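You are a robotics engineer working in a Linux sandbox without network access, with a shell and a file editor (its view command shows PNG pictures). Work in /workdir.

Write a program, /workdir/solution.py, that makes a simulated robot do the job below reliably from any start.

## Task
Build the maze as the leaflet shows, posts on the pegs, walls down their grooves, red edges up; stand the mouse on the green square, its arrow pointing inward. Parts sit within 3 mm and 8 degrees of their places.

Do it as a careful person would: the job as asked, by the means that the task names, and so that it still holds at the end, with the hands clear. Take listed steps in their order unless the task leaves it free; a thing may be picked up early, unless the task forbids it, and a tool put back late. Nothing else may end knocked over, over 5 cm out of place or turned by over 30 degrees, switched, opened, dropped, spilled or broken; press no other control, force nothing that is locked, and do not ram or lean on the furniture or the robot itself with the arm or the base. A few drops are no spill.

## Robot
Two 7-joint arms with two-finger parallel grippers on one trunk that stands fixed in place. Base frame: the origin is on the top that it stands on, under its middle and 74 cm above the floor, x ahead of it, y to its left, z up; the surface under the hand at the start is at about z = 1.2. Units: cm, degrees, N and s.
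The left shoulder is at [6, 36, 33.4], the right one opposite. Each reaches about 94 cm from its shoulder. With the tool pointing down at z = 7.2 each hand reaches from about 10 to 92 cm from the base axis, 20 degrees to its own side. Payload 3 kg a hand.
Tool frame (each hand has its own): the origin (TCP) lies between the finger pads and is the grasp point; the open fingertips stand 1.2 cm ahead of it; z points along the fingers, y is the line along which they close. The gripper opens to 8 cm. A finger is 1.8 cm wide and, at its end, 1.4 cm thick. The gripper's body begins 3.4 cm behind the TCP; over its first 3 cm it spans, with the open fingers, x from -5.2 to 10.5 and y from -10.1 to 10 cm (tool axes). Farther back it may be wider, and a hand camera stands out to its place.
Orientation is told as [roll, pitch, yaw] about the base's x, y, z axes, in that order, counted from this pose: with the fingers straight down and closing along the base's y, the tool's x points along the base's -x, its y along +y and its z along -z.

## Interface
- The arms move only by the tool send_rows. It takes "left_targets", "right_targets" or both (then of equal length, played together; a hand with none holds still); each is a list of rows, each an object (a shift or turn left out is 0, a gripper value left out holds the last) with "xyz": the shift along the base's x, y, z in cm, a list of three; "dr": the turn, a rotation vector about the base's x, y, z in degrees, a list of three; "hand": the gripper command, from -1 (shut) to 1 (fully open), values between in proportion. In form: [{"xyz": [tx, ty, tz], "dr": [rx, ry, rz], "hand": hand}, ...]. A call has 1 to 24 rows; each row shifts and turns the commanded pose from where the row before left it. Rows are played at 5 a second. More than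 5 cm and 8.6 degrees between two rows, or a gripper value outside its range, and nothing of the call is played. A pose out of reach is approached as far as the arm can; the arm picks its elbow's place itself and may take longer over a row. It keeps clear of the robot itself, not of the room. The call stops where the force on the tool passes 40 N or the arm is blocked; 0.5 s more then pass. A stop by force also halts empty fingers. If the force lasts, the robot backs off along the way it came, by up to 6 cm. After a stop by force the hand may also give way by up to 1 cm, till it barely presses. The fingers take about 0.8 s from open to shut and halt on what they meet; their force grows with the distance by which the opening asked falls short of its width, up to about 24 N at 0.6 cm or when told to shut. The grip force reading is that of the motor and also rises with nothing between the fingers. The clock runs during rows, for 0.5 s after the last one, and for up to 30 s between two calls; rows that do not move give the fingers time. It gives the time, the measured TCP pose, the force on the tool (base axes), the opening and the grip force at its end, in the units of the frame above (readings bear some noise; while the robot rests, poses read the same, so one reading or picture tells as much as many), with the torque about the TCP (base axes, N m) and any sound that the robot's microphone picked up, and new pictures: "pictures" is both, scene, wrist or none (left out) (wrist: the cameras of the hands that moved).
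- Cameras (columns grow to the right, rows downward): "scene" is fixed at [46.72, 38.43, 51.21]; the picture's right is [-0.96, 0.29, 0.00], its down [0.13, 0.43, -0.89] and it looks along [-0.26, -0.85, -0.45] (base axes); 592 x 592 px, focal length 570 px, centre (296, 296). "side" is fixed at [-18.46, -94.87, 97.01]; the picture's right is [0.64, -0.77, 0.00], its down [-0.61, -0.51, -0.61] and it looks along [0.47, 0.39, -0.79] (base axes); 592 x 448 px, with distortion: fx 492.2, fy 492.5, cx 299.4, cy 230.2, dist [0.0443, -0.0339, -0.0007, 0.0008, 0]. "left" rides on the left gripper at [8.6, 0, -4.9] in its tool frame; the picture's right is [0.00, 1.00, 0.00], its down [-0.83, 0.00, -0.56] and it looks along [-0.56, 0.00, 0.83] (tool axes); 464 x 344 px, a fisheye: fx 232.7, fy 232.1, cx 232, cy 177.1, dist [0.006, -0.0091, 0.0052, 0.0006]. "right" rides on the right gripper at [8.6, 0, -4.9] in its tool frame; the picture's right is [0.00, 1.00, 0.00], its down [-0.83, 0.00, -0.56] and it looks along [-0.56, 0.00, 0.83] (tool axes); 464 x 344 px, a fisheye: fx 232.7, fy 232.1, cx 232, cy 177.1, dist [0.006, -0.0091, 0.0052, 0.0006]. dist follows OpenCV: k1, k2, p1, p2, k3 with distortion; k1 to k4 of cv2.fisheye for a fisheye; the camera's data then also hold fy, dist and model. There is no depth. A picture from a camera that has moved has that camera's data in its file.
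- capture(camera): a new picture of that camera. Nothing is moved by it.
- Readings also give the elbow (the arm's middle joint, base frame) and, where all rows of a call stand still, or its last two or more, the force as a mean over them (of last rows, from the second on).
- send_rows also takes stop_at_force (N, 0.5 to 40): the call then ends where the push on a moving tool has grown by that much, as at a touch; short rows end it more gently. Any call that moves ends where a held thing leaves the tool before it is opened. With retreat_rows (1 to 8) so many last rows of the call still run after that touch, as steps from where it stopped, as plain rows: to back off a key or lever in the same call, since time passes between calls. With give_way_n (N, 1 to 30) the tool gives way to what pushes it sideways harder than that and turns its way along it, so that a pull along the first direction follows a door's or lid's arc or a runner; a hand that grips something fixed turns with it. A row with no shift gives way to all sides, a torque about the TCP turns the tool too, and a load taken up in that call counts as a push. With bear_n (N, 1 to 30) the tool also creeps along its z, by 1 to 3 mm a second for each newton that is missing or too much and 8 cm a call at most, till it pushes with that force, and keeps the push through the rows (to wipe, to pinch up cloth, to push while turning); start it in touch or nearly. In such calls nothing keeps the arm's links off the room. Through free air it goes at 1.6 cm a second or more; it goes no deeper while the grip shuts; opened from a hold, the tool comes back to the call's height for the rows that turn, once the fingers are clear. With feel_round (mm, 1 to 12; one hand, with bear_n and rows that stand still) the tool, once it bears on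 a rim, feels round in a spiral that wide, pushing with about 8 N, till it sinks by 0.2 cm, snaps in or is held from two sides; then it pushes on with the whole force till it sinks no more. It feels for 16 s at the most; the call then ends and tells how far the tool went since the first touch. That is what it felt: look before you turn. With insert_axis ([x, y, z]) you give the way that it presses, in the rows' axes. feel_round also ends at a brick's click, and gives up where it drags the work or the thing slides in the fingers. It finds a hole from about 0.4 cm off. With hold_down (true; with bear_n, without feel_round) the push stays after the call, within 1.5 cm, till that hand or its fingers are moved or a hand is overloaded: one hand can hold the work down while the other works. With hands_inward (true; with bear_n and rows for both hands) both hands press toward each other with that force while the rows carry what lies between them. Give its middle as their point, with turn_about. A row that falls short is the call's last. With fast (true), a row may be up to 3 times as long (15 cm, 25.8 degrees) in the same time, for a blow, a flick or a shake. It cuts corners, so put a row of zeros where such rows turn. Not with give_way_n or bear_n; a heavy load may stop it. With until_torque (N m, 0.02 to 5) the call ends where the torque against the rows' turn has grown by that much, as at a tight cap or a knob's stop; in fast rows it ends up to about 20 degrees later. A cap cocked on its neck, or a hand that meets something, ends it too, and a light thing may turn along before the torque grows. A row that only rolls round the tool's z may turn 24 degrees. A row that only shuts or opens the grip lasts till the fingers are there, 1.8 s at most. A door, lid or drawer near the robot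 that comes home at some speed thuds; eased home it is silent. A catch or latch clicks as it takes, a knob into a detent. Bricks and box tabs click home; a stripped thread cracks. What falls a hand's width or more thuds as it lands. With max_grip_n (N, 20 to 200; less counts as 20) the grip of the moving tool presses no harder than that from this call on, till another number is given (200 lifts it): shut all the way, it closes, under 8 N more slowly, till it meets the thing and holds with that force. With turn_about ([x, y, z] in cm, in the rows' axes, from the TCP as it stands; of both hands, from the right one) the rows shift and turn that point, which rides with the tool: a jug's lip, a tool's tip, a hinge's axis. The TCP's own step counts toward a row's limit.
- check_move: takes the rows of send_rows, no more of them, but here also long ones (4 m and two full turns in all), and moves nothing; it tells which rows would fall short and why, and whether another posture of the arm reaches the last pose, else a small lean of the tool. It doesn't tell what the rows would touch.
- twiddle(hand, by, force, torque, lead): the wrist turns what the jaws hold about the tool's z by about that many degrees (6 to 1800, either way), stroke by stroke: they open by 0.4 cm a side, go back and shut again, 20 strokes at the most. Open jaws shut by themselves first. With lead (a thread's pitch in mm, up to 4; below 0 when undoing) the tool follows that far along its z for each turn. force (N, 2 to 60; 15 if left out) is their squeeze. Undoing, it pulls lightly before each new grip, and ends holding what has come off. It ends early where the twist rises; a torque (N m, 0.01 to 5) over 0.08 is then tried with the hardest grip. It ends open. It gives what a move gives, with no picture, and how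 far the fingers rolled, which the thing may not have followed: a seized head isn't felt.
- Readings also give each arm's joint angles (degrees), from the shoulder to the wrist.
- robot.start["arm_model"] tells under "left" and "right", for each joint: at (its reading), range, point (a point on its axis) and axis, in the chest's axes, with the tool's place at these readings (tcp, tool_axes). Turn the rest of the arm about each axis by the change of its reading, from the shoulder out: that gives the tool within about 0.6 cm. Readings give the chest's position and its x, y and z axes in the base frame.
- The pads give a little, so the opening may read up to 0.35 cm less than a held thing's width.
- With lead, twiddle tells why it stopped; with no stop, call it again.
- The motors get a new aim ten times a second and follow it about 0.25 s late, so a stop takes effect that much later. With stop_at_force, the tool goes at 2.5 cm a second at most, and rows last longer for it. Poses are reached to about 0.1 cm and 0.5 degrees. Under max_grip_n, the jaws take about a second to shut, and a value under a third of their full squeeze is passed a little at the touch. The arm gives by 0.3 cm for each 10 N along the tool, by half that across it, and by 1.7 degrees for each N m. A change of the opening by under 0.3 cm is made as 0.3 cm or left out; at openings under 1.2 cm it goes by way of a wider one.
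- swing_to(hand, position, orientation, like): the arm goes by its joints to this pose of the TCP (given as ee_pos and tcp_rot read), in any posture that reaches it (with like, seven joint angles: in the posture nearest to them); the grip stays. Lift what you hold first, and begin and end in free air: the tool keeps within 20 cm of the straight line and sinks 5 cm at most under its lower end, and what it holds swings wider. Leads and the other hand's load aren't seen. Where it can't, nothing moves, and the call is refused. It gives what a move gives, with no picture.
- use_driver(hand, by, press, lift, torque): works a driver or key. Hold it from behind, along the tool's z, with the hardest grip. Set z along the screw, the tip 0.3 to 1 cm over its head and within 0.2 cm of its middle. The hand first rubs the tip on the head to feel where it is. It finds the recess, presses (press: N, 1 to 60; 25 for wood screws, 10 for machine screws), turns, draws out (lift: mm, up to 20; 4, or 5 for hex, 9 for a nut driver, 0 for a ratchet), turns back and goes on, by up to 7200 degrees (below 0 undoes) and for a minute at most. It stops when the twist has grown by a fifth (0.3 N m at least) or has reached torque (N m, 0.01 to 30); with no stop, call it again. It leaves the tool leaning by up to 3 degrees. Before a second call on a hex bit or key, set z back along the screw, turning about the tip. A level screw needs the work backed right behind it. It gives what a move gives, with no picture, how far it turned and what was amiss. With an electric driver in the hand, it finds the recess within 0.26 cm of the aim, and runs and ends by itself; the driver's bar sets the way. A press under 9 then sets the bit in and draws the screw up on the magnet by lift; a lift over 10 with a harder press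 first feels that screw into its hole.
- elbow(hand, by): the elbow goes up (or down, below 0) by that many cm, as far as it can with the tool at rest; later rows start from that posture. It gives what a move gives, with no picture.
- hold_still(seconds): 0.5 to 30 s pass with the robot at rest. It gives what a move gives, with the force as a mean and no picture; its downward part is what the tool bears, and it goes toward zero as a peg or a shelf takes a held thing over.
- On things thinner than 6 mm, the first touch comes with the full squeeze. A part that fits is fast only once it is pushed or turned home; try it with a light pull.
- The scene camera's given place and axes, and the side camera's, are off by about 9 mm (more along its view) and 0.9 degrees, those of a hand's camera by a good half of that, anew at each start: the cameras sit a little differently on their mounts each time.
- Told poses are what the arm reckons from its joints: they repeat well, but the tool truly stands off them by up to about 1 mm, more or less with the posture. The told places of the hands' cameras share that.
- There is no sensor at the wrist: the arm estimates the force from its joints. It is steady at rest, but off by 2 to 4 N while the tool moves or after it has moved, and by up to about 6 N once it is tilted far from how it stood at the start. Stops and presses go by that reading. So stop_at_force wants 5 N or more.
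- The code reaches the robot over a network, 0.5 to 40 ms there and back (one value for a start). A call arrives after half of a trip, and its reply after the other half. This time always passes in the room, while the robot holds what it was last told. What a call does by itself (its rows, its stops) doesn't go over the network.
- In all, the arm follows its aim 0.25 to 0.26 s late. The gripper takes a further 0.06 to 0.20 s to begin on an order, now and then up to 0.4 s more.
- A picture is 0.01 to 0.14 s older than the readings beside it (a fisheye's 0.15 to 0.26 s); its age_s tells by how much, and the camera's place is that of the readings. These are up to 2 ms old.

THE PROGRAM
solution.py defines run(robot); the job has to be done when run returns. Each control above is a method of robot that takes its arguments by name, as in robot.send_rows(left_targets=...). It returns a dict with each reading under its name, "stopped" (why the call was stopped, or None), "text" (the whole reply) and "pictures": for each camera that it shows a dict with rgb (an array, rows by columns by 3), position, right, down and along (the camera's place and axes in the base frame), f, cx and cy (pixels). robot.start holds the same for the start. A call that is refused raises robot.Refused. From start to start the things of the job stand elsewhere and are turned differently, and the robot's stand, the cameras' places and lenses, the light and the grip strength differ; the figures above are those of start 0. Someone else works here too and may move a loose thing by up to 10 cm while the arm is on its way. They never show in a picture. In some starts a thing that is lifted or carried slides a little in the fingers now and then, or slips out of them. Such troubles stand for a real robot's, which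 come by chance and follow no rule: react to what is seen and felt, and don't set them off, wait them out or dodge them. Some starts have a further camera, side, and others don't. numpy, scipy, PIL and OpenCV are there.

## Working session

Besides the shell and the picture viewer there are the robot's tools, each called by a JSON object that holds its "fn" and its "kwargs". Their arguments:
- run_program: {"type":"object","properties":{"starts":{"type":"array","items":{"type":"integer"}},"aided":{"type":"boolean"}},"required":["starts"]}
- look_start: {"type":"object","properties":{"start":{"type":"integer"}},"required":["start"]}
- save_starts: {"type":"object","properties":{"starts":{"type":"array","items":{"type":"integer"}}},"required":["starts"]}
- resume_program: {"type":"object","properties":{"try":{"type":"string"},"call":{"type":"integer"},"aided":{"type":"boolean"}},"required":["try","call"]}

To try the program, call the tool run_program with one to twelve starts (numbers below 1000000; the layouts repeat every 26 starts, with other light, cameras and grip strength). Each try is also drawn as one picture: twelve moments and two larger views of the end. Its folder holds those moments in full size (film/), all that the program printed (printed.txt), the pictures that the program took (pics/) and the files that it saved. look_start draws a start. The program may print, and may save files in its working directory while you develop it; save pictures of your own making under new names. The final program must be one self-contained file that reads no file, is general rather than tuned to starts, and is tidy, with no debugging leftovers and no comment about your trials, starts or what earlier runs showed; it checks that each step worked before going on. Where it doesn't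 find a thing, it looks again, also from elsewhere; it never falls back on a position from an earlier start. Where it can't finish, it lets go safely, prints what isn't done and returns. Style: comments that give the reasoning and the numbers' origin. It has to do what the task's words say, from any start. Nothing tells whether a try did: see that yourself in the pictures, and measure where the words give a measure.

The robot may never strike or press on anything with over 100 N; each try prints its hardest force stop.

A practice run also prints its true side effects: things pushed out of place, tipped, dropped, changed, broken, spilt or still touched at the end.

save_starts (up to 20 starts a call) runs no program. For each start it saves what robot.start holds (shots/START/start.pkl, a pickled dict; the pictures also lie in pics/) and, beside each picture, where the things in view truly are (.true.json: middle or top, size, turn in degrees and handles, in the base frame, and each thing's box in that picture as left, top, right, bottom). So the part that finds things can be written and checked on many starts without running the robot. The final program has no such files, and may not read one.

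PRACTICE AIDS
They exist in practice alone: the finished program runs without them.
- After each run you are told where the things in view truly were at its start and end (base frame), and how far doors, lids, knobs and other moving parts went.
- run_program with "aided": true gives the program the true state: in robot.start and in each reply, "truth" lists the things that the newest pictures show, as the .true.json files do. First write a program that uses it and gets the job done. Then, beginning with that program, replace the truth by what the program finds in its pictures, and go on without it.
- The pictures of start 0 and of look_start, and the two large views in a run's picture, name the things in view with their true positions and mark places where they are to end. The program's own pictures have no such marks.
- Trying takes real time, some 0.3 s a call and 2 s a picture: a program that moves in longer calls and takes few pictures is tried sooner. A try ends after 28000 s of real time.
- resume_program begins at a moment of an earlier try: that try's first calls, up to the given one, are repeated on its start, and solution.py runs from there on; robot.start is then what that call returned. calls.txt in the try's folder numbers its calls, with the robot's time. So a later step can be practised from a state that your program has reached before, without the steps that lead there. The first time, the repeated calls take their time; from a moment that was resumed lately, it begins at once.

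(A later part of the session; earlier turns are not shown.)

View /workdir/view/m_side_0.png

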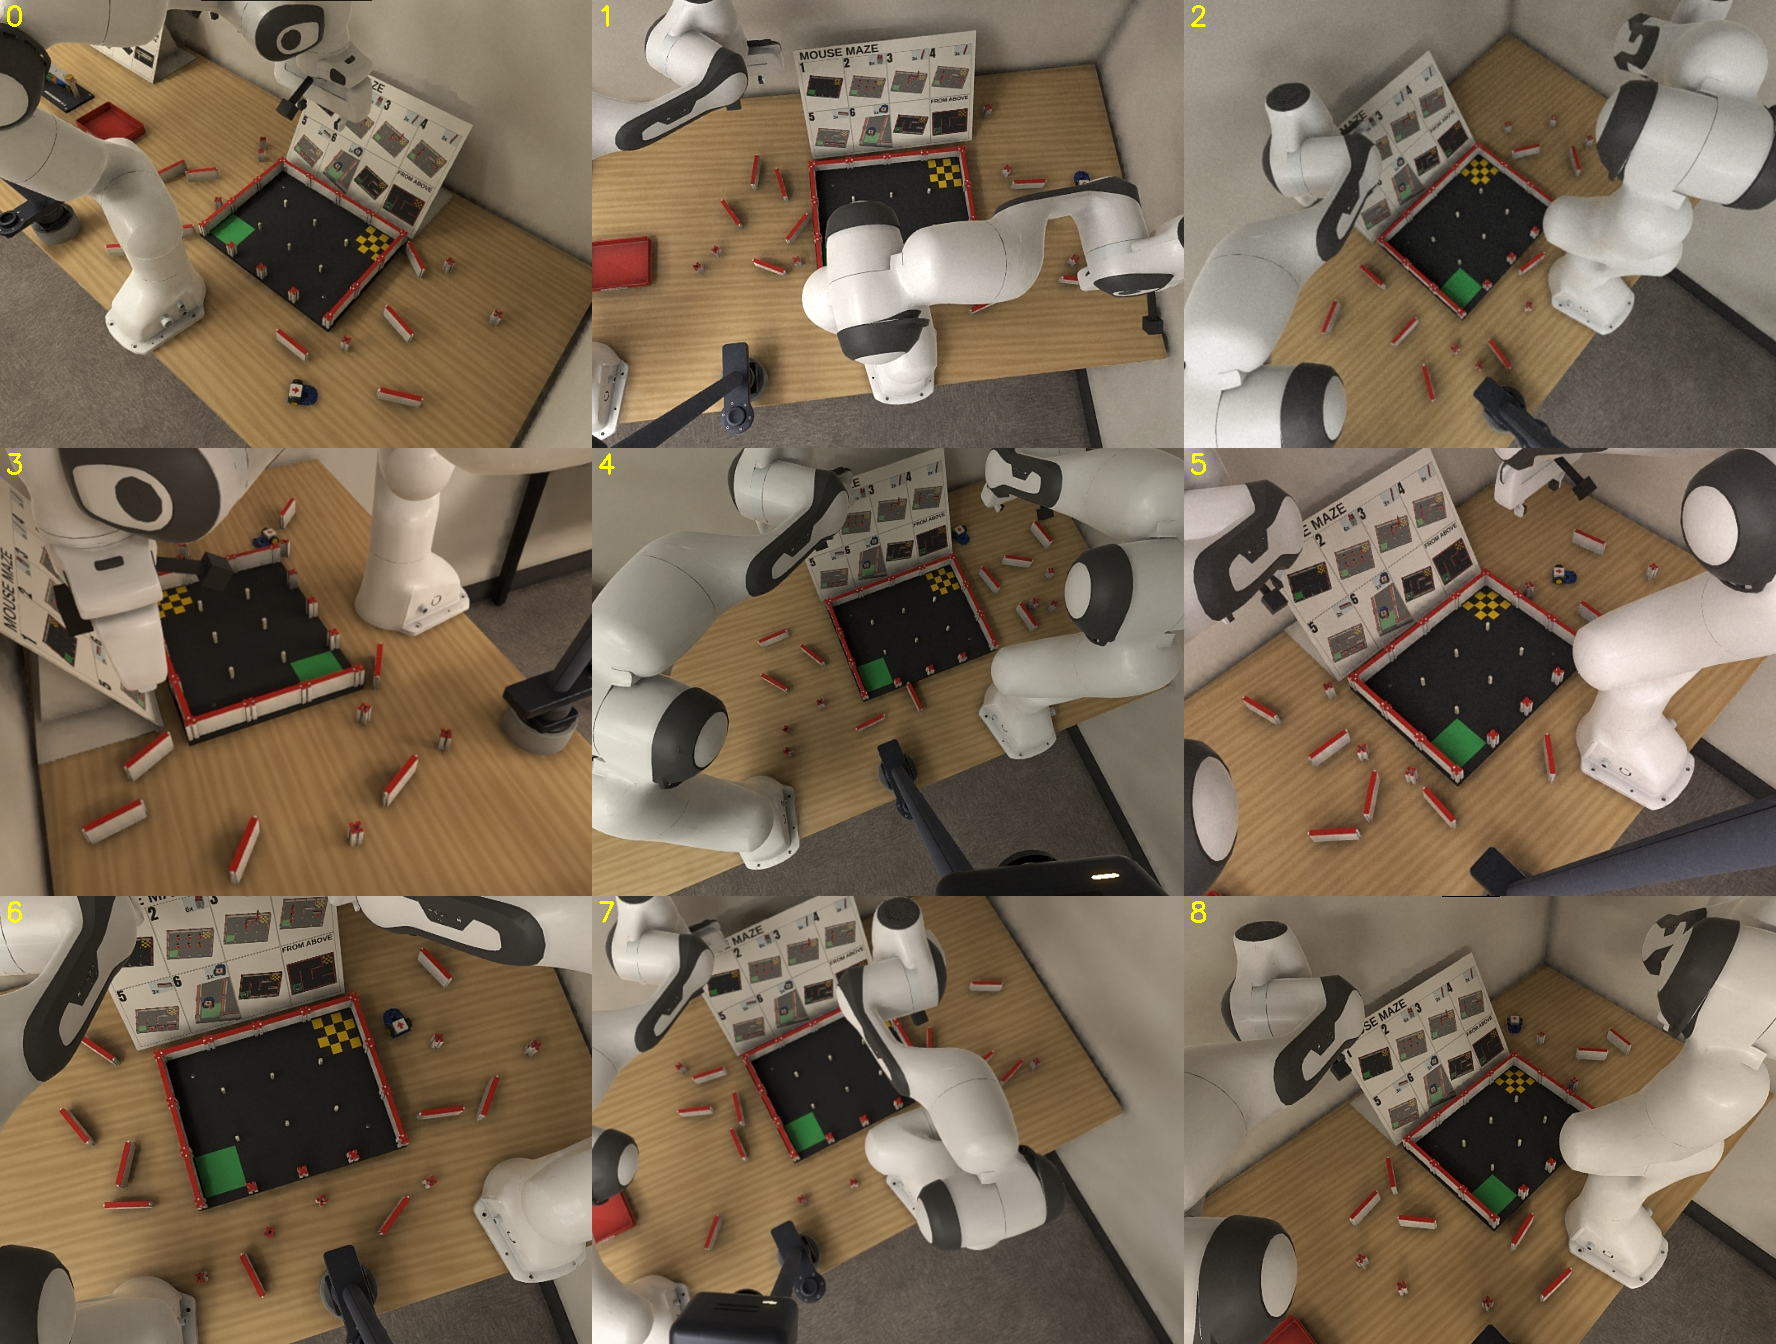

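View /workdir/view/m_side_1.png

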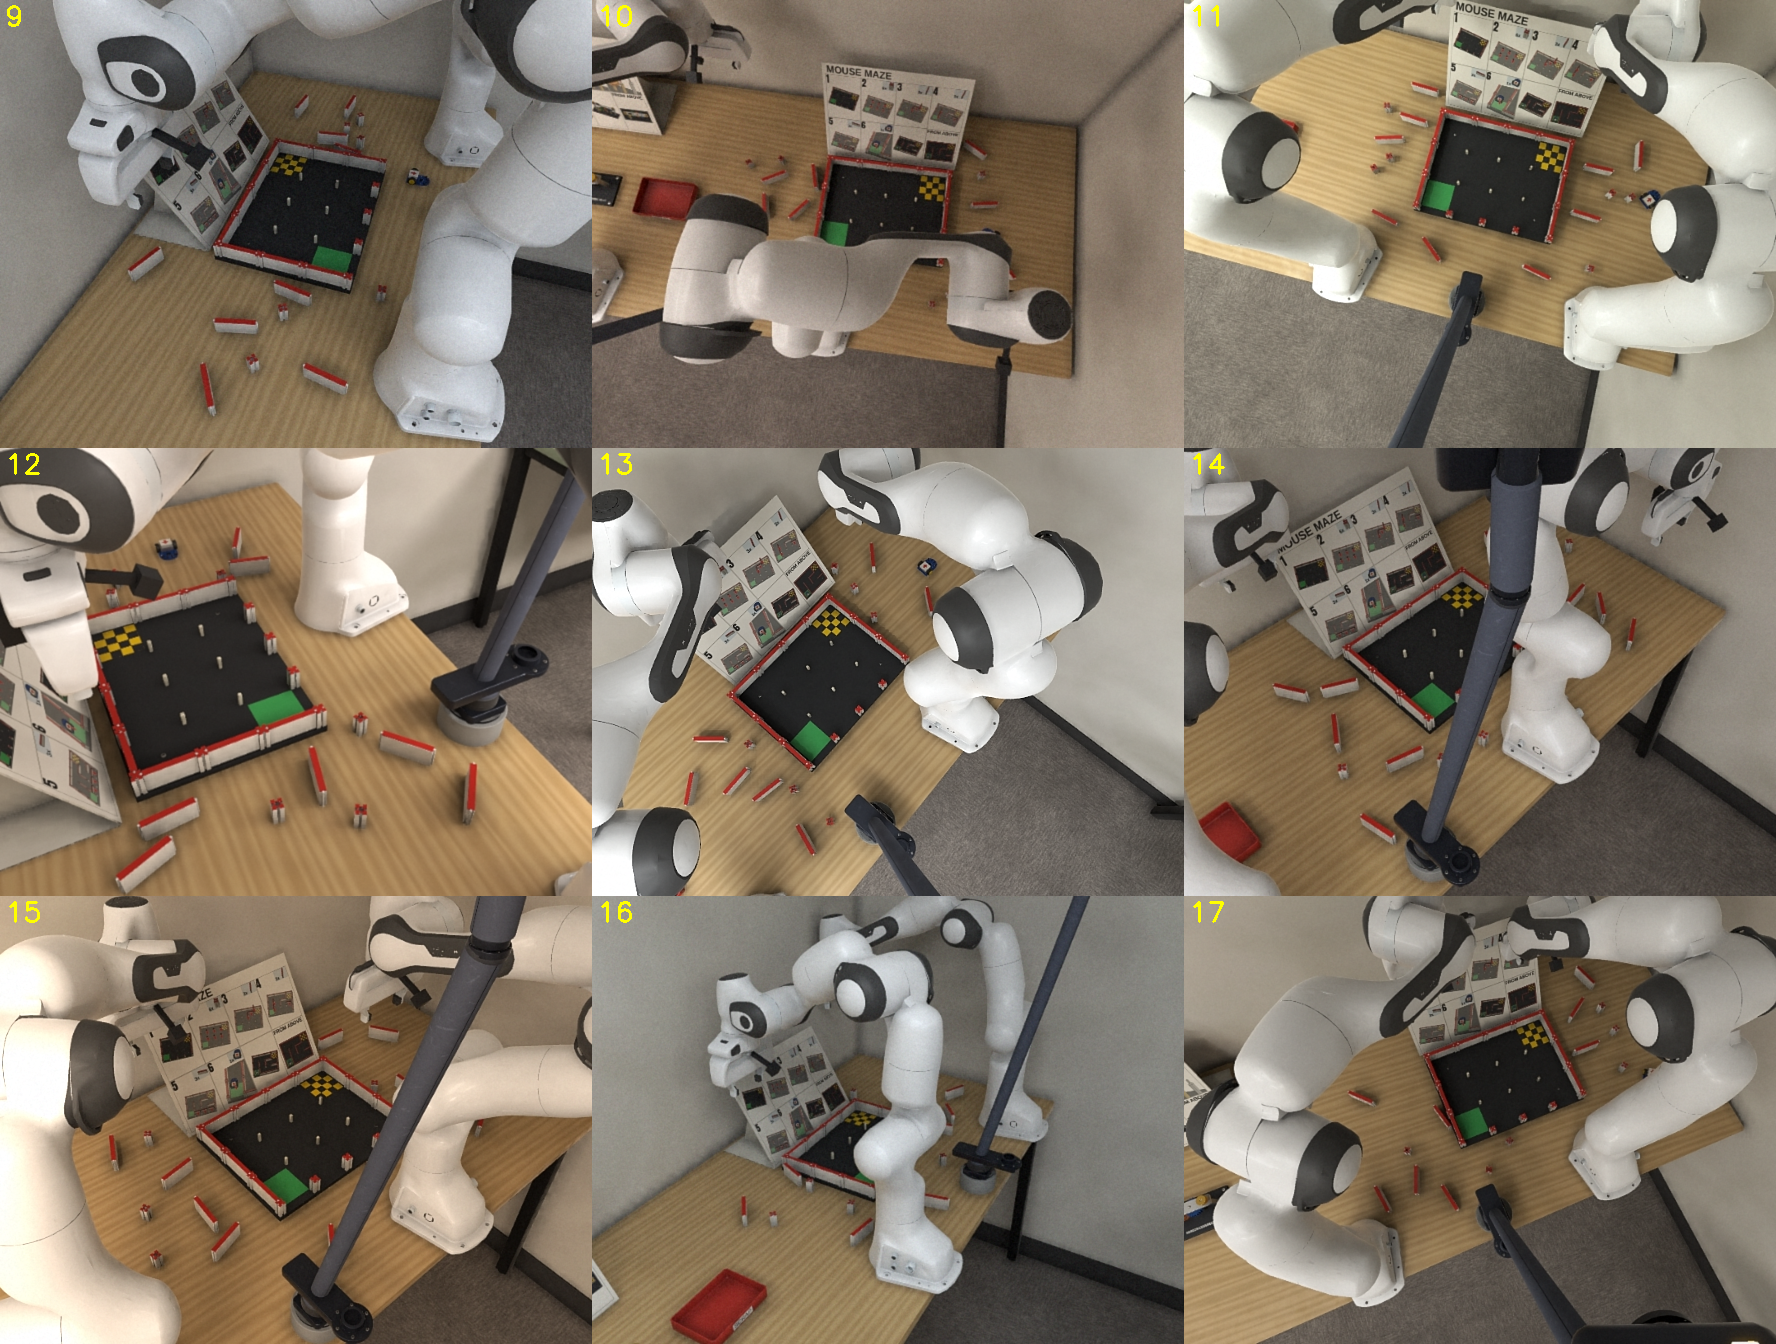

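View /workdir/view/m_scene_0.png

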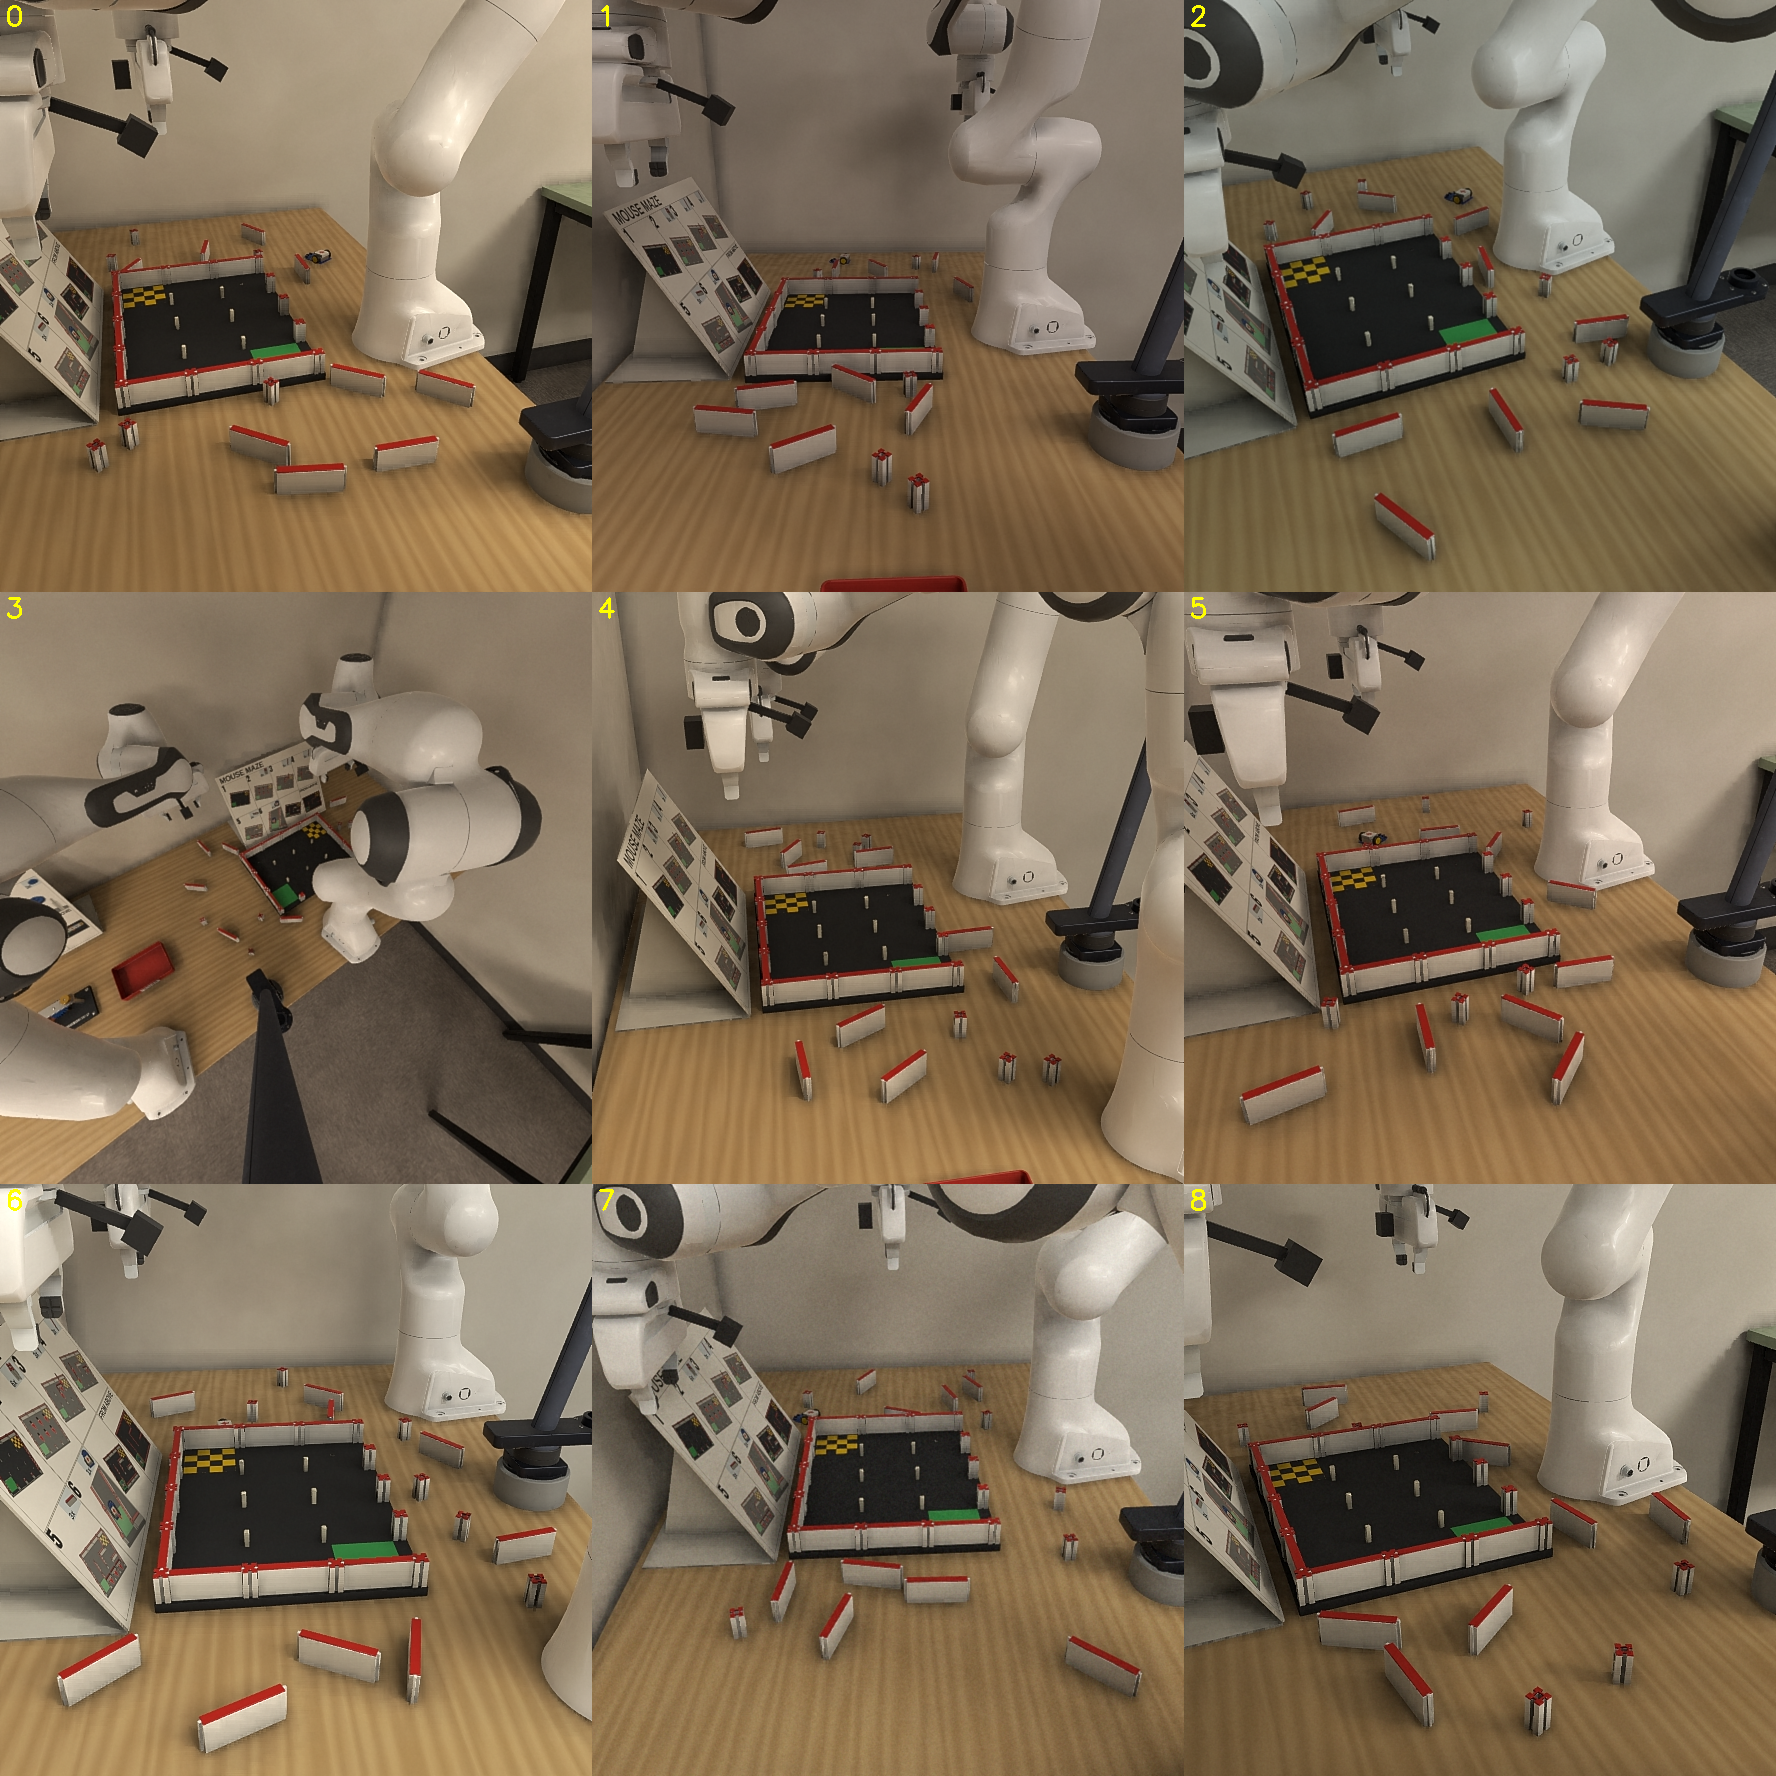

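```bash
cd /workdir && cat > dev/base.py <<'E'
import numpy as np, pickle, cv2
from scipy.spatial.transform import Rotation as Rot
R0=np.diag([-1.,1,-1])
def rpy(r,p,y): return Rot.from_euler('xyz',[r,p,y],degrees=True).as_matrix()@R0
class A:
    def __init__(s,robot,side):
        s.r=robot; s.side=side; s.last=robot.start; s.n=0
        s.p=np.array(s.last[side+'_ee_pos']); s.R=rpy(*s.last[side+'_tcp_rot'])
    def meas(s): return np.array(s.last[s.side+'_ee_pos']), rpy(*s.last[s.side+'_tcp_rot'])
    def go(s,p=None,R=None,hand=None,step=4.0,pic=None,**kw):
        p=s.p if p is None else np.array(p,float); R=s.R if R is None else R
        d=p-s.p; rv=Rot.from_matrix(R@s.R.T).as_rotvec(degrees=True)
        n=int(max(1,np.ceil(np.linalg.norm(d)/step),np.ceil(np.linalg.norm(rv)/8)))
        row={'xyz':(d/n).tolist(),'dr':(rv/n).tolist()}
        if hand is not None: row['hand']=hand
        while n>0:
            k=min(n,24); n-=k
            a={s.side+'_targets':[row]*k}
            if pic and n==0: a['pictures']=pic
            s.last=s.r.send_rows(**a,**kw)
            if s.last['stopped']: print('STOP',s.last['stopped']); break
        s.p,s.R=p,R
        if s.last['stopped']: s.p,s.R=s.meas()
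        L=s.last
        print('go',np.round(p,2),'->',L[s.side+'_ee_pos'],L[s.side+'_tcp_rot'],'F',L[s.side+'_wrist_force'],'w',L[s.side+'_grip_width'],L[s.side+'_finger_force'],'j',L[s.side+'_joint angles'],'t',L['t'])
        return L
    def shot(s,name):
        r=s.r.capture(camera=s.side)
        pickle.dump({'pic':r['pictures'][s.side],'last':{k:v for k,v in s.last.items() if k!='pictures'},'cap':{k:v for k,v in r.items() if k!='pictures'}},open(f'{name}.pkl','wb'))
        return r
E
cat dev/base.py > solution.py; cat >> solution.py <<'E'
def run(robot):
    print(robot.start.get('truth'))
    print([a for a in dir(robot) if not a.startswith('_')])
    a=A(robot,'right')
    a.go([40,-49,25]); r=a.shot('s0'); print(r['text']); print(a.last['text'])
    a.go([38,-49,22],rpy(0,-20,0)); a.shot('s1')
    a.go([47,-62,13],rpy(0,-20,0)); a.shot('s2')
    a.go([47,-53,13],rpy(0,-20,0)); a.shot('s3')
    a.go([47,-44,13],rpy(0,-20,0)); a.shot('s4')
    a.go([47,-37,13],rpy(0,-20,0)); a.shot('s5')
    a.go([53,-37,21],rpy(0,-20,0)); a.shot('s6')
    a.go([53,-45,21],rpy(0,-20,0)); a.shot('s7')
    a.go([53,-55,21],rpy(0,-20,0)); a.shot('s8')
    a.go([53,-63,21],rpy(0,-20,0)); a.shot('s9')
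    a.go([42,-49,30],rpy(0,30,0)); a.shot('s10')
    a.go([42,-49,18],rpy(0,30,0)); a.shot('s11')
    a.go([38,-49,9],rpy(0,0,0)); a.shot('s12')
    a.go([30,-49,9],rpy(0,0,0)); a.shot('s13')
    a.go([30,-40,7],rpy(0,0,0)); a.shot('s14')
    a.go([20.8,-73.6,10],rpy(0,0,0)); a.go([20.8,-73.6,5.5]); a.shot('s15')
    a.go([20.8,-73.6,2.5],rpy(0,0,13)); a.shot('s16')
    a.go([20.8,-73.6,10],rpy(0,0,0))
    a.go([31.6,-79.3,10],rpy(0,0,-105)); a.go([31.6,-79.3,5.5]); a.shot('s17')
    a.go([31.6,-79.3,10]);a.go([7.3,-73.3,10],rpy(0,0,-59)); a.shot('s18'); a.go([7.3,-73.3,4]); a.shot('s19')
    a.go([7.3,-73.3,12])
E
```

```text
(no output)
```

{"fn": "run_program", "kwargs": {"starts": [0], "aided": true}}

```text
start 0: the program ran to its end; ended at 35 s after 45 calls; force stops 1, the hardest at 42 N; side effects: none; picture: runs/004_start0/film.png
truly, at the start (base frame, cm): maze post middle [51.6, -80.0, 1.8], turned -19.0 degrees; maze post middle [30.4, -25.6, 1.8], turned -57.0 degrees; maze post middle [20.8, -73.6, 1.8], turned 103.0 degrees; maze post middle [54.2, -19.0, 1.8], turned 35.0 degrees; maze post middle [46.2, -94.4, 1.8], turned 18.0 degrees; maze post middle [50.4, -22.0, 1.8], turned 39.0 degrees; maze wall middle [6.1, -19.0, 1.8], turned 135.0 degrees; maze wall middle [48.0, -73.2, 1.8], turned 56.0 degrees; maze wall middle [17.7, -8.3, 1.8], turned -4.0 degrees; maze wall middle [13.3, -65.3, 1.8], turned 90.0 degrees; maze wall middle [17.5, -24.5, 1.8], turned 141.0 degrees; maze wall middle [18.6, -88.2, 1.8], turned -62.0 degrees; maze wall middle [30.4, -7.7, 1.8], turned -13.0 degrees; maze wall middle [31.6, -79.3, 1.8], turned -105.0 degrees; maze wall middle [34.8, -14.9, 1.8], turned 140.0 degrees; robot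 mouse middle [7.3, -73.3, 1.1], turned -149.0 degrees
truly, at the end (base frame, cm): maze post middle [51.6, -80.0, 1.8], turned -19.0 degrees; maze post middle [30.4, -25.6, 1.8], turned -57.0 degrees; maze post middle [20.8, -73.6, 1.8], turned 103.0 degrees; maze post middle [54.2, -19.0, 1.8], turned 35.0 degrees; maze post middle [46.2, -94.4, 1.8], turned 18.0 degrees; maze post middle [50.4, -22.0, 1.8], turned 39.0 degrees; maze wall middle [6.1, -19.0, 1.8], turned 135.0 degrees; maze wall middle [48.0, -73.2, 1.8], turned 56.0 degrees; maze wall middle [17.7, -8.3, 1.8], turned -4.0 degrees; maze wall middle [13.3, -65.3, 1.8], turned 90.0 degrees; maze wall middle [17.5, -24.5, 1.8], turned 141.0 degrees; maze wall middle [18.6, -88.2, 1.8], turned -62.0 degrees; maze wall middle [30.4, -7.7, 1.8], turned -13.0 degrees; maze wall middle [31.6, -79.3, 1.8], turned -105.0 degrees; maze wall middle [34.8, -14.9, 1.8], turned 140.0 degrees; robot mouse middle [7.3, -73.3, 1.1], turned -149.0 degrees
.8, 0.3] F [0.1, 0.0, -1.9] w 8.0 0.0 j [-19.9, 4.2, -9.9, 138.5, 28.5, 22.5, -54.9] t 12.2
go [ 42. -49.  30.] -> [41.99, -49.11, 30.09] [-0.1, 29.7, -0.1] F [-0.3, -0.4, -0.7] w 8.0 0.0 j [-13.4, -8.6, -2.4, 130.9, -8.1, 86.4, -13.0] t 14.1
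go [ 42. -49.  18.] -> [41.91, -49.05, 18.12] [0.1, 30.0, 0.0] F [0.0, -0.8, -0.7] w 8.0 0.1 j [-13.4, 2.4, -3.0, 137.9, -8.4, 69.0, -11.2] t 15.2
go [ 38. -49.   9.] -> [38.02, -49.06, 9.06] [-0.1, 0.1, 0.1] F [1.0, 0.6, -0.1] w 8.0 0.1 j [-15.8, 0.2, -6.4, 165.5, -0.6, 14.3, -21.7] t 16.5
go [ 30. -49.   9.] -> [29.96, -49.0, 9.1] [-0.1, -0.3, 0.1] F [0.9, -0.6, -1.9] w 8.0 0.3 j [92.3, 23.2, -99.7, 172.9, 65.6, 25.2, -71.6] t 20.1
go [ 30. -40.   7.] -> [30.11, -40.08, 6.94] [-0.1, 0.0, 0.0] F [0.5, -0.2, -1.2] w 8.0 0.1 j [106.6, 42.2, -83.5, 173.7, 89.4, 41.7, -64.0] t 21.4
go [ 20.8 -73.6  10. ] -> [30.13, -40.09, 6.95] [-0.1, 0.0, 0.1] F [0.4, -0.2, -1.2] w 8.0 0.0 j [106.5, 42.2, -83.5, 173.7, 89.4, 41.8, -64.1] t 22.2
go [ 20.8 -73.6   5.5] -> [30.11, -40.09, 2.42] [-0.1, 0.0, 0.0] F [1.0, -0.3, -1.2] w 8.0 0.1 j [90.8, 44.8, -65.0, 168.6, 103.4, 41.0, -73.4] t 23.1
STOP stopped in row 2 (right hand): the force on the tool passed its limit at 42 N (the readings are from after the stop); the commanded pose is now the measured one
go [ 20.8 -73.6   2.5] -> [30.17, -40.14, 2.43] [0.1, 0.0, 1.8] F [2.2, 0.3, 0.6] w 7.98 0.1 j [90.6, 44.9, -65.1, 168.5, 103.2, 41.3, -75.3] t 23.9
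go [ 20.8 -73.6  10. ] -> [20.78, -73.67, 9.95] [0.0, 0.1, 0.3] F [1.0, 0.8, -2.6] w 8.0 0.1 j [23.6, 59.2, -81.6, 148.1, 79.0, 60.0, -119.6] t 26.3
go [ 31.6 -79.3  10. ] -> [31.57, -79.39, 9.94] [-0.2, 0.1, -105.2] F [-1.0, 0.5, -1.6] w 8.0 0.0 j [18.9, 69.3, -79.3, 129.8, 79.9, 69.0, -1.8] t 29.6
go [ 31.6 -79.3   5.5] -> [31.58, -79.44, 5.47] [-0.1, 0.1, -104.9] F [0.2, -0.2, -1.1] w 8.0 0.2 j [16.0, 70.8, -73.1, 128.4, 84.3, 65.3, -3.3] t 30.5
go [ 31.6 -79.3  10. ] -> [31.59, -79.38, 9.94] [-0.1, 0.0, -104.9] F [0.4, 0.0, -2.9] w 8.0 0.0 j [18.8, 68.5, -79.0, 129.9, 79.5, 68.3, -2.0] t 31.4
go [  7.3 -73.3  10. ] -> [7.26, -73.3, 9.92] [0.0, 0.0, -59.0] F [1.3, -1.8, -2.8] w 8.0 0.0 j [10.0, 63.4, -83.8, 153.5, 82.8, 63.7, -81.4] t 33.3
go [  7.3 -73.3   4. ] -> [7.27, -73.33, 3.91] [0.0, 0.1, -59.1] F [1.5, 0.2, -0.4] w 8.0 0.1 j [3.4, 65.2, -71.8, 150.5, 92.6, 59.7, -84.7] t 34.2
go [  7.3 -73.3  12. ] -> [7.33, -73.38, 11.96] [-0.1, -0.1, -59.0] F [0.2, -1.0, -2.1] w 8.0 0.0 j [12.1, 62.8, -87.8, 153.9, 79.2, 64.8, -79.9] t 35.2
```

```bash
cd /workdir && ls runs/004_start0 && cut -c1-260 runs/004_start0/printed.txt | sed -n 2,62p; sed -n 28,36p runs/004_start0/calls.txt | cut -c1-400
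```

```text
calls.txt
film
film.png
pics
printed.txt
s0.pkl
s1.pkl
s10.pkl
s11.pkl
s12.pkl
s13.pkl
s14.pkl
s15.pkl
s16.pkl
s17.pkl
s18.pkl
s19.pkl
s2.pkl
s3.pkl
s4.pkl
s5.pkl
s6.pkl
s7.pkl
s8.pkl
s9.pkl
solution.py
['Refused', 'start']
go [ 40. -49.  25.] -> [40.03, -49.0, 25.0] [0.0, 0.0, 0.0] F [-0.6, 0.4, -1.8] w 8.0 0.0 j [-19.2, -25.8, -1.9, 158.1, -1.1, 47.8, -20.1] t 1.1
taken
t: 1.1
left_ee_pos: [54.43, -10.36, 35.06]
left_tcp_rot: [0.0, -0.1, 0.1]
left_wrist_force: [-0.4, 0.3, 0.5]
left_ft_torque: [-0.05, -0.06, 0.05]
left_grip_width: 8.0
left_finger_force: 0.0
left_joint angles: [38.0, 21.4, 7.0, 86.8, -2.7, 71.9, 45.4]
left_elbow: [20.5, 23.39, 59.79]
right_ee_pos: [40.03, -49.0, 25.0]
right_tcp_rot: [0.0, 0.0, 0.0]
right_wrist_force: [-0.6, 0.4, -1.8]
right_ft_torque: [-0.08, -0.03, 0.03]
right_grip_width: 8.0
right_finger_force: 0.0
right_joint angles: [-19.2, -25.8, -1.9, 158.1, -1.1, 47.8, -20.1]
right_elbow: [-0.1, -34.18, 65.4]
right joints allow a turn about the tool's z of: [180.0, -230.0]
chest position: [0.01, -0.0, 33.4]
chest axes: [[1.0, 0.0, 0.0], [0.0, 1.0, 0.0], [0.0, 0.0, 1.0]]
go [ 38. -49.  22.] -> [38.03, -49.02, 22.0] [-0.1, -20.0, 0.3] F [0.1, 0.3, -2.9] w 8.0 0.0 j [-30.1, -32.5, 12.0, 173.7, 34.9, 22.7, -49.6] t 2.6
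go [ 47. -62.  13.] -> [46.97, -62.05, 13.01] [-0.1, -19.8, 0.3] F [1.6, 0.4, -1.8] w 8.0 0.1 j [-26.3, 9.1, -1.9, 146.0, 53.3, 12.0, -79.6] t 4.2
go [ 47. -53.  13.] -> [46.96, -53.0, 13.02] [-0.2, -19.9, 0.2] F [-0.3, -0.5, -1.8] w 8.0 0.0 j [-19.7, 4.8, 4.8, 153.3, 60.4, 5.2, -74.7] t 5.4
go [ 47. -44.  13.] -> [46.96, -43.98, 12.96] [-0.2, -19.9, 0.1] F [0.8, -0.6, -2.3] w 8.0 0.1 j [-11.7, 2.9, 11.7, 157.7, 64.4, -0.8, -64.7] t 6.5
go [ 47. -37.  13.] -> [46.93, -36.98, 12.96] [-0.1, -19.9, 0.2] F [1.5, -1.1, -2.6] w 8.0 0.2 j [-2.5, 2.2, 12.7, 161.3, 52.4, -5.0, -43.0] t 7.6
go [ 53. -37.  21.] -> [52.97, -37.05, 21.02] [-0.1, -19.8, 0.2] F [0.8, -1.2, -2.0] w 8.0 0.1 j [-12.0, -7.0, 11.8, 154.9, 6.6, 12.2, -6.5] t 9.2
go [ 53. -45.  21.] -> [52.96, -45.03, 21.02] [0.1, -19.9, 0.3] F [0.4, 1.1, -1.7] w 8.0 0.0 j [-12.0, -5.5, 2.4, 152.9, 15.7, 13.5, -24.6] t 10.1
go [ 53. -55.  21.] -> [52.96, -55.06, 21.07] [0.0, -19.9, 0.3] F [1.0, 1.2, -1.7] w 8.0 0.0 j [-15.4, -1.2, -5.7, 146.3, 23.8, 17.7, -43.1] t 11.2
go [ 53. -63.  21.] -> [52.94, -63.09, 21.02] [0.1, -19.8, 0.3] F [0.1, 0.0, -1.9] w 8.0 0.0 j [-19.9, 4.2, -9.9, 138.5, 28.5, 22.5, -54.9] t 12.2
go [ 42. -49.  30.] -> [41.99, -49.11, 30.09] [-0.1, 29.7, -0.1] F [-0.3, -0.4, -0.7] w 8.0 0.0 j [-13.4, -8.6, -2.4, 130.9, -8.1, 86.4, -13.0] t 14.1
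go [ 42. -49.  18.] -> [41.91, -49.05, 18.12] [0.1, 30.0, 0.0] F [0.0, -0.8, -0.7] w 8.0 0.1 j [-13.4, 2.4, -3.0, 137.9, -8.4, 69.0, -11.2] t 15.2
go [ 38. -49.   9.] -> [38.02, -49.06, 9.06] [-0.1, 0.1, 0.1] F [1.0, 0.6, -0.1] w 8.0 0.1 j [-15.8, 0.2, -6.4, 165.5, -0.6, 14.3, -21.7] t 16.5
go [ 30. -49.   9.] -> [29.96, -49.0, 9.1] [-0.1, -0.3, 0.1] F [0.9, -0.6, -1.9] w 8.0 0.3 j [92.3, 23.2, -99.7, 172.9, 65.6, 25.2, -71.6] t 20.1
go [ 30. -40.   7.] -> [30.11, -40.08, 6.94] [-0.1, 0.0, 0.0] F [0.5, -0.2, -1.2] w 8.0 0.1 j [106.6, 42.2, -83.5, 173.7, 89.4, 41.7, -64.0] t 21.4
go [ 20.8 -73.6  10. ] -> [30.13, -40.09, 6.95] [-0.1, 0.0, 0.1] F [0.4, -0.2, -1.2] w 8.0 0.0 j [106.5, 42.2, -83.5, 173.7, 89.4, 41.8, -64.1] t 22.2
go [ 20.8 -73.6   5.5] -> [30.11, -40.09, 2.42] [-0.1, 0.0, 0.0] F [1.0, -0.3, -1.2] w 8.0 0.1 j [90.8, 44.8, -65.0, 168.6, 103.4, 41.0, -73.4] t 23.1
STOP stopped in row 2 (right hand): the force on the tool passed its limit at 42 N (the readings are from after the stop); the commanded pose is now the measured one
go [ 20.8 -73.6   2.5] -> [30.17, -40.14, 2.43] [0.1, 0.0, 1.8] F [2.2, 0.3, 0.6] w 7.98 0.1 j [90.6, 44.9, -65.1, 168.5, 103.2, 41.3, -75.3] t 23.9
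go [ 20.8 -73.6  10. ] -> [20.78, -73.67, 9.95] [0.0, 0.1, 0.3] F [1.0, 0.8, -2.6] w 8.0 0.1 j [23.6, 59.2, -81.6, 148.1, 79.0, 60.0, -119.6] t 26.3
go [ 31.6 -79.3  10. ] -> [31.57, -79.39, 9.94] [-0.2, 0.1, -105.2] F [-1.0, 0.5, -1.6] w 8.0 0.0 j [18.9, 69.3, -79.3, 129.8, 79.9, 69.0, -1.8] t 29.6
go [ 31.6 -79.3   5.5] -> [31.58, -79.44, 5.47] [-0.1, 0.1, -104.9] F [0.2, -0.2, -1.1] w 8.0 0.2 j [16.0, 70.8, -73.1, 128.4, 84.3, 65.3, -3.3] t 30.5
go [ 31.6 -79.3  10. ] -> [31.59, -79.38, 9.94] [-0.1, 0.0, -104.9] F [0.4, 0.0, -2.9] w 8.0 0.0 j [18.8, 68.5, -79.0, 129.9, 79.5, 68.3, -2.0] t 31.4
go [  7.3 -73.3  10. ] -> [7.26, -73.3, 9.92] [0.0, 0.0, -59.0] F [1.3, -1.8, -2.8] w 8.0 0.0 j [10.0, 63.4, -83.8, 153.5, 82.8, 63.7, -81.4] t 33.3
go [  7.3 -73.3   4. ] -> [7.27, -73.33, 3.91] [0.0, 0.1, -59.1] F [1.5, 0.2, -0.4] w 8.0 0.1 j [3.4, 65.2, -71.8, 150.5, 92.6, 59.7, -84.7] t 34.2
go [  7.3 -73.3  12. ] -> [7.33, -73.38, 11.96] [-0.1, -0.1, -59.0] F [0.2, -1.0, -2.1] w 8.0 0.0 j [12.1, 62.8, -87.8, 153.9, 79.2, 64.8, -79.9] t 35.2
28 20.2 s capture
29 21.4 s send_rows
30 21.4 s capture
31 22.2 s send_rows
32 23.1 s send_rows
33 23.1 s capture
34 23.9 s send_rows
35 24.0 s capture
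36 26.3 s send_rows
```

View /workdir/runs/004_start0/film.png

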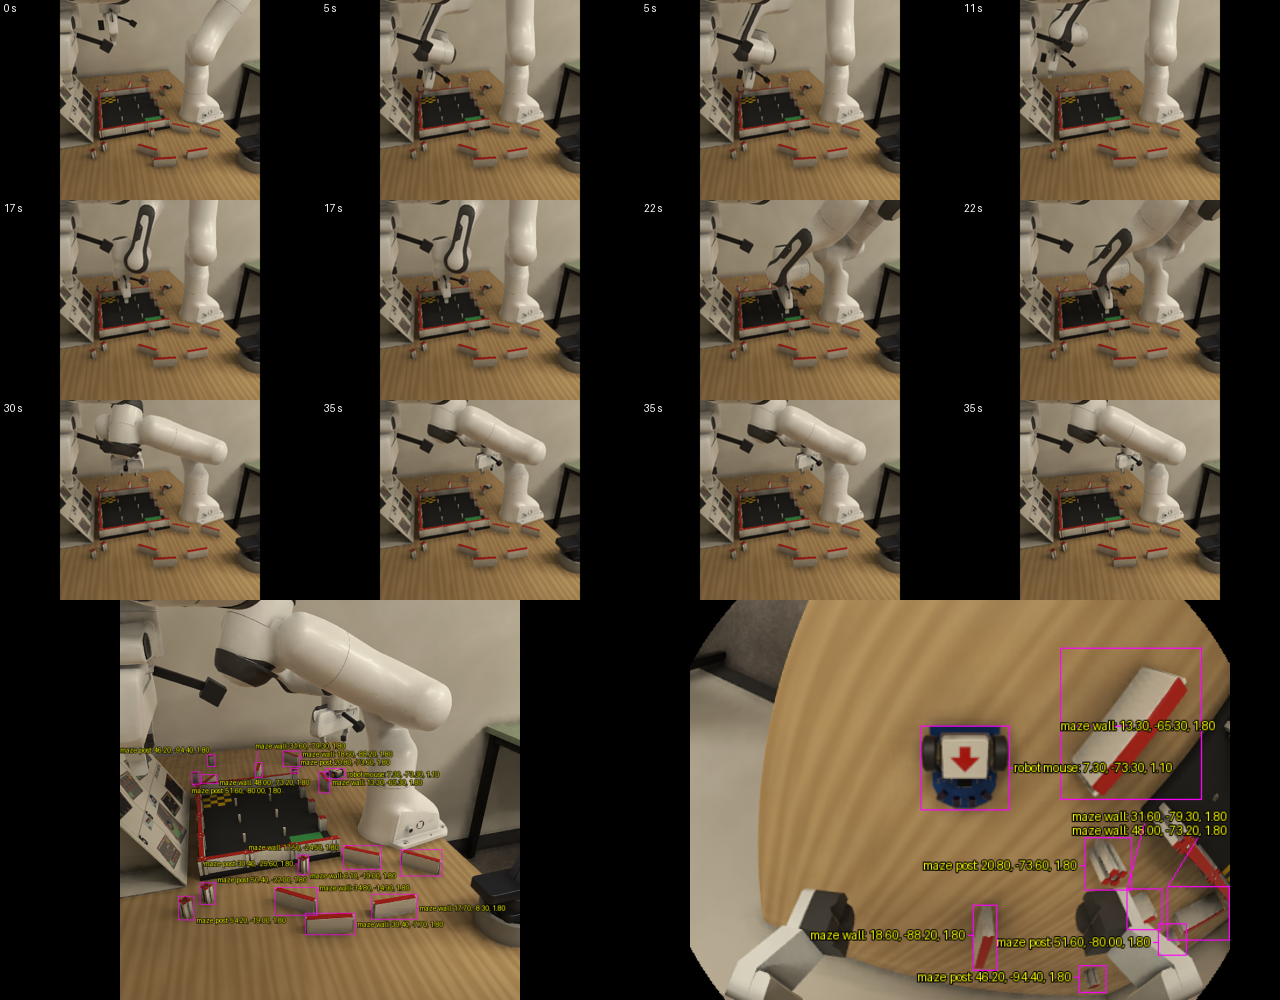

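```bash
cd /workdir && cat > dev/show.py <<'E'
import sys,pickle,numpy as np,cv2
from PIL import Image
# show.py out scale cols flip files...
out,sc,cols,flip=sys.argv[1],float(sys.argv[2]),int(sys.argv[3]),int(sys.argv[4])
ims=[]
for f in sys.argv[5:]:
    crop=None
    if '@' in f: f,c=f.split('@'); crop=[int(x) for x in c.split(',')]
    if f.endswith('.pkl'):
        d=pickle.load(open(f,'rb')); im=d['pic']['rgb'] if 'pic' in d else d['rgb']
    else: im=np.array(Image.open(f).convert('RGB'))
    if crop: im=im[crop[1]:crop[3],crop[0]:crop[2]]
    if flip: im=im[::-1,::-1]
    im=cv2.resize(np.ascontiguousarray(im),None,fx=sc,fy=sc,interpolation=cv2.INTER_CUBIC)
    cv2.putText(im,f.split('/')[-1][:-4],(3,14),cv2.FONT_HERSHEY_SIMPLEX,0.5,(0,255,255),1)
    ims.append(im)
h=max(x.shape[0] for x in ims); w=max(x.shape[1] for x in ims)
rows=-(-len(ims)//cols)
M=np.zeros((h*rows,w*cols,3),np.uint8)
for j,x in enumerate(ims): M[(j//cols)*h:(j//cols)*h+x.shape[0],(j%cols)*w:(j%cols)*w+x.shape[1]]=x
Image.fromarray(M).save(out)
E
R=runs/004_start0; python3 dev/show.py view/a.png 1.8 2 1 $R/s1.pkl $R/s2.pkl $R/s4.pkl $R/s8.pkl; python3 dev/show.py view/b.png 1.8 2 1 $R/s10.pkl $R/s12.pkl $R/s14.pkl $R/s17.pkl
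```

```text
(no output)
```

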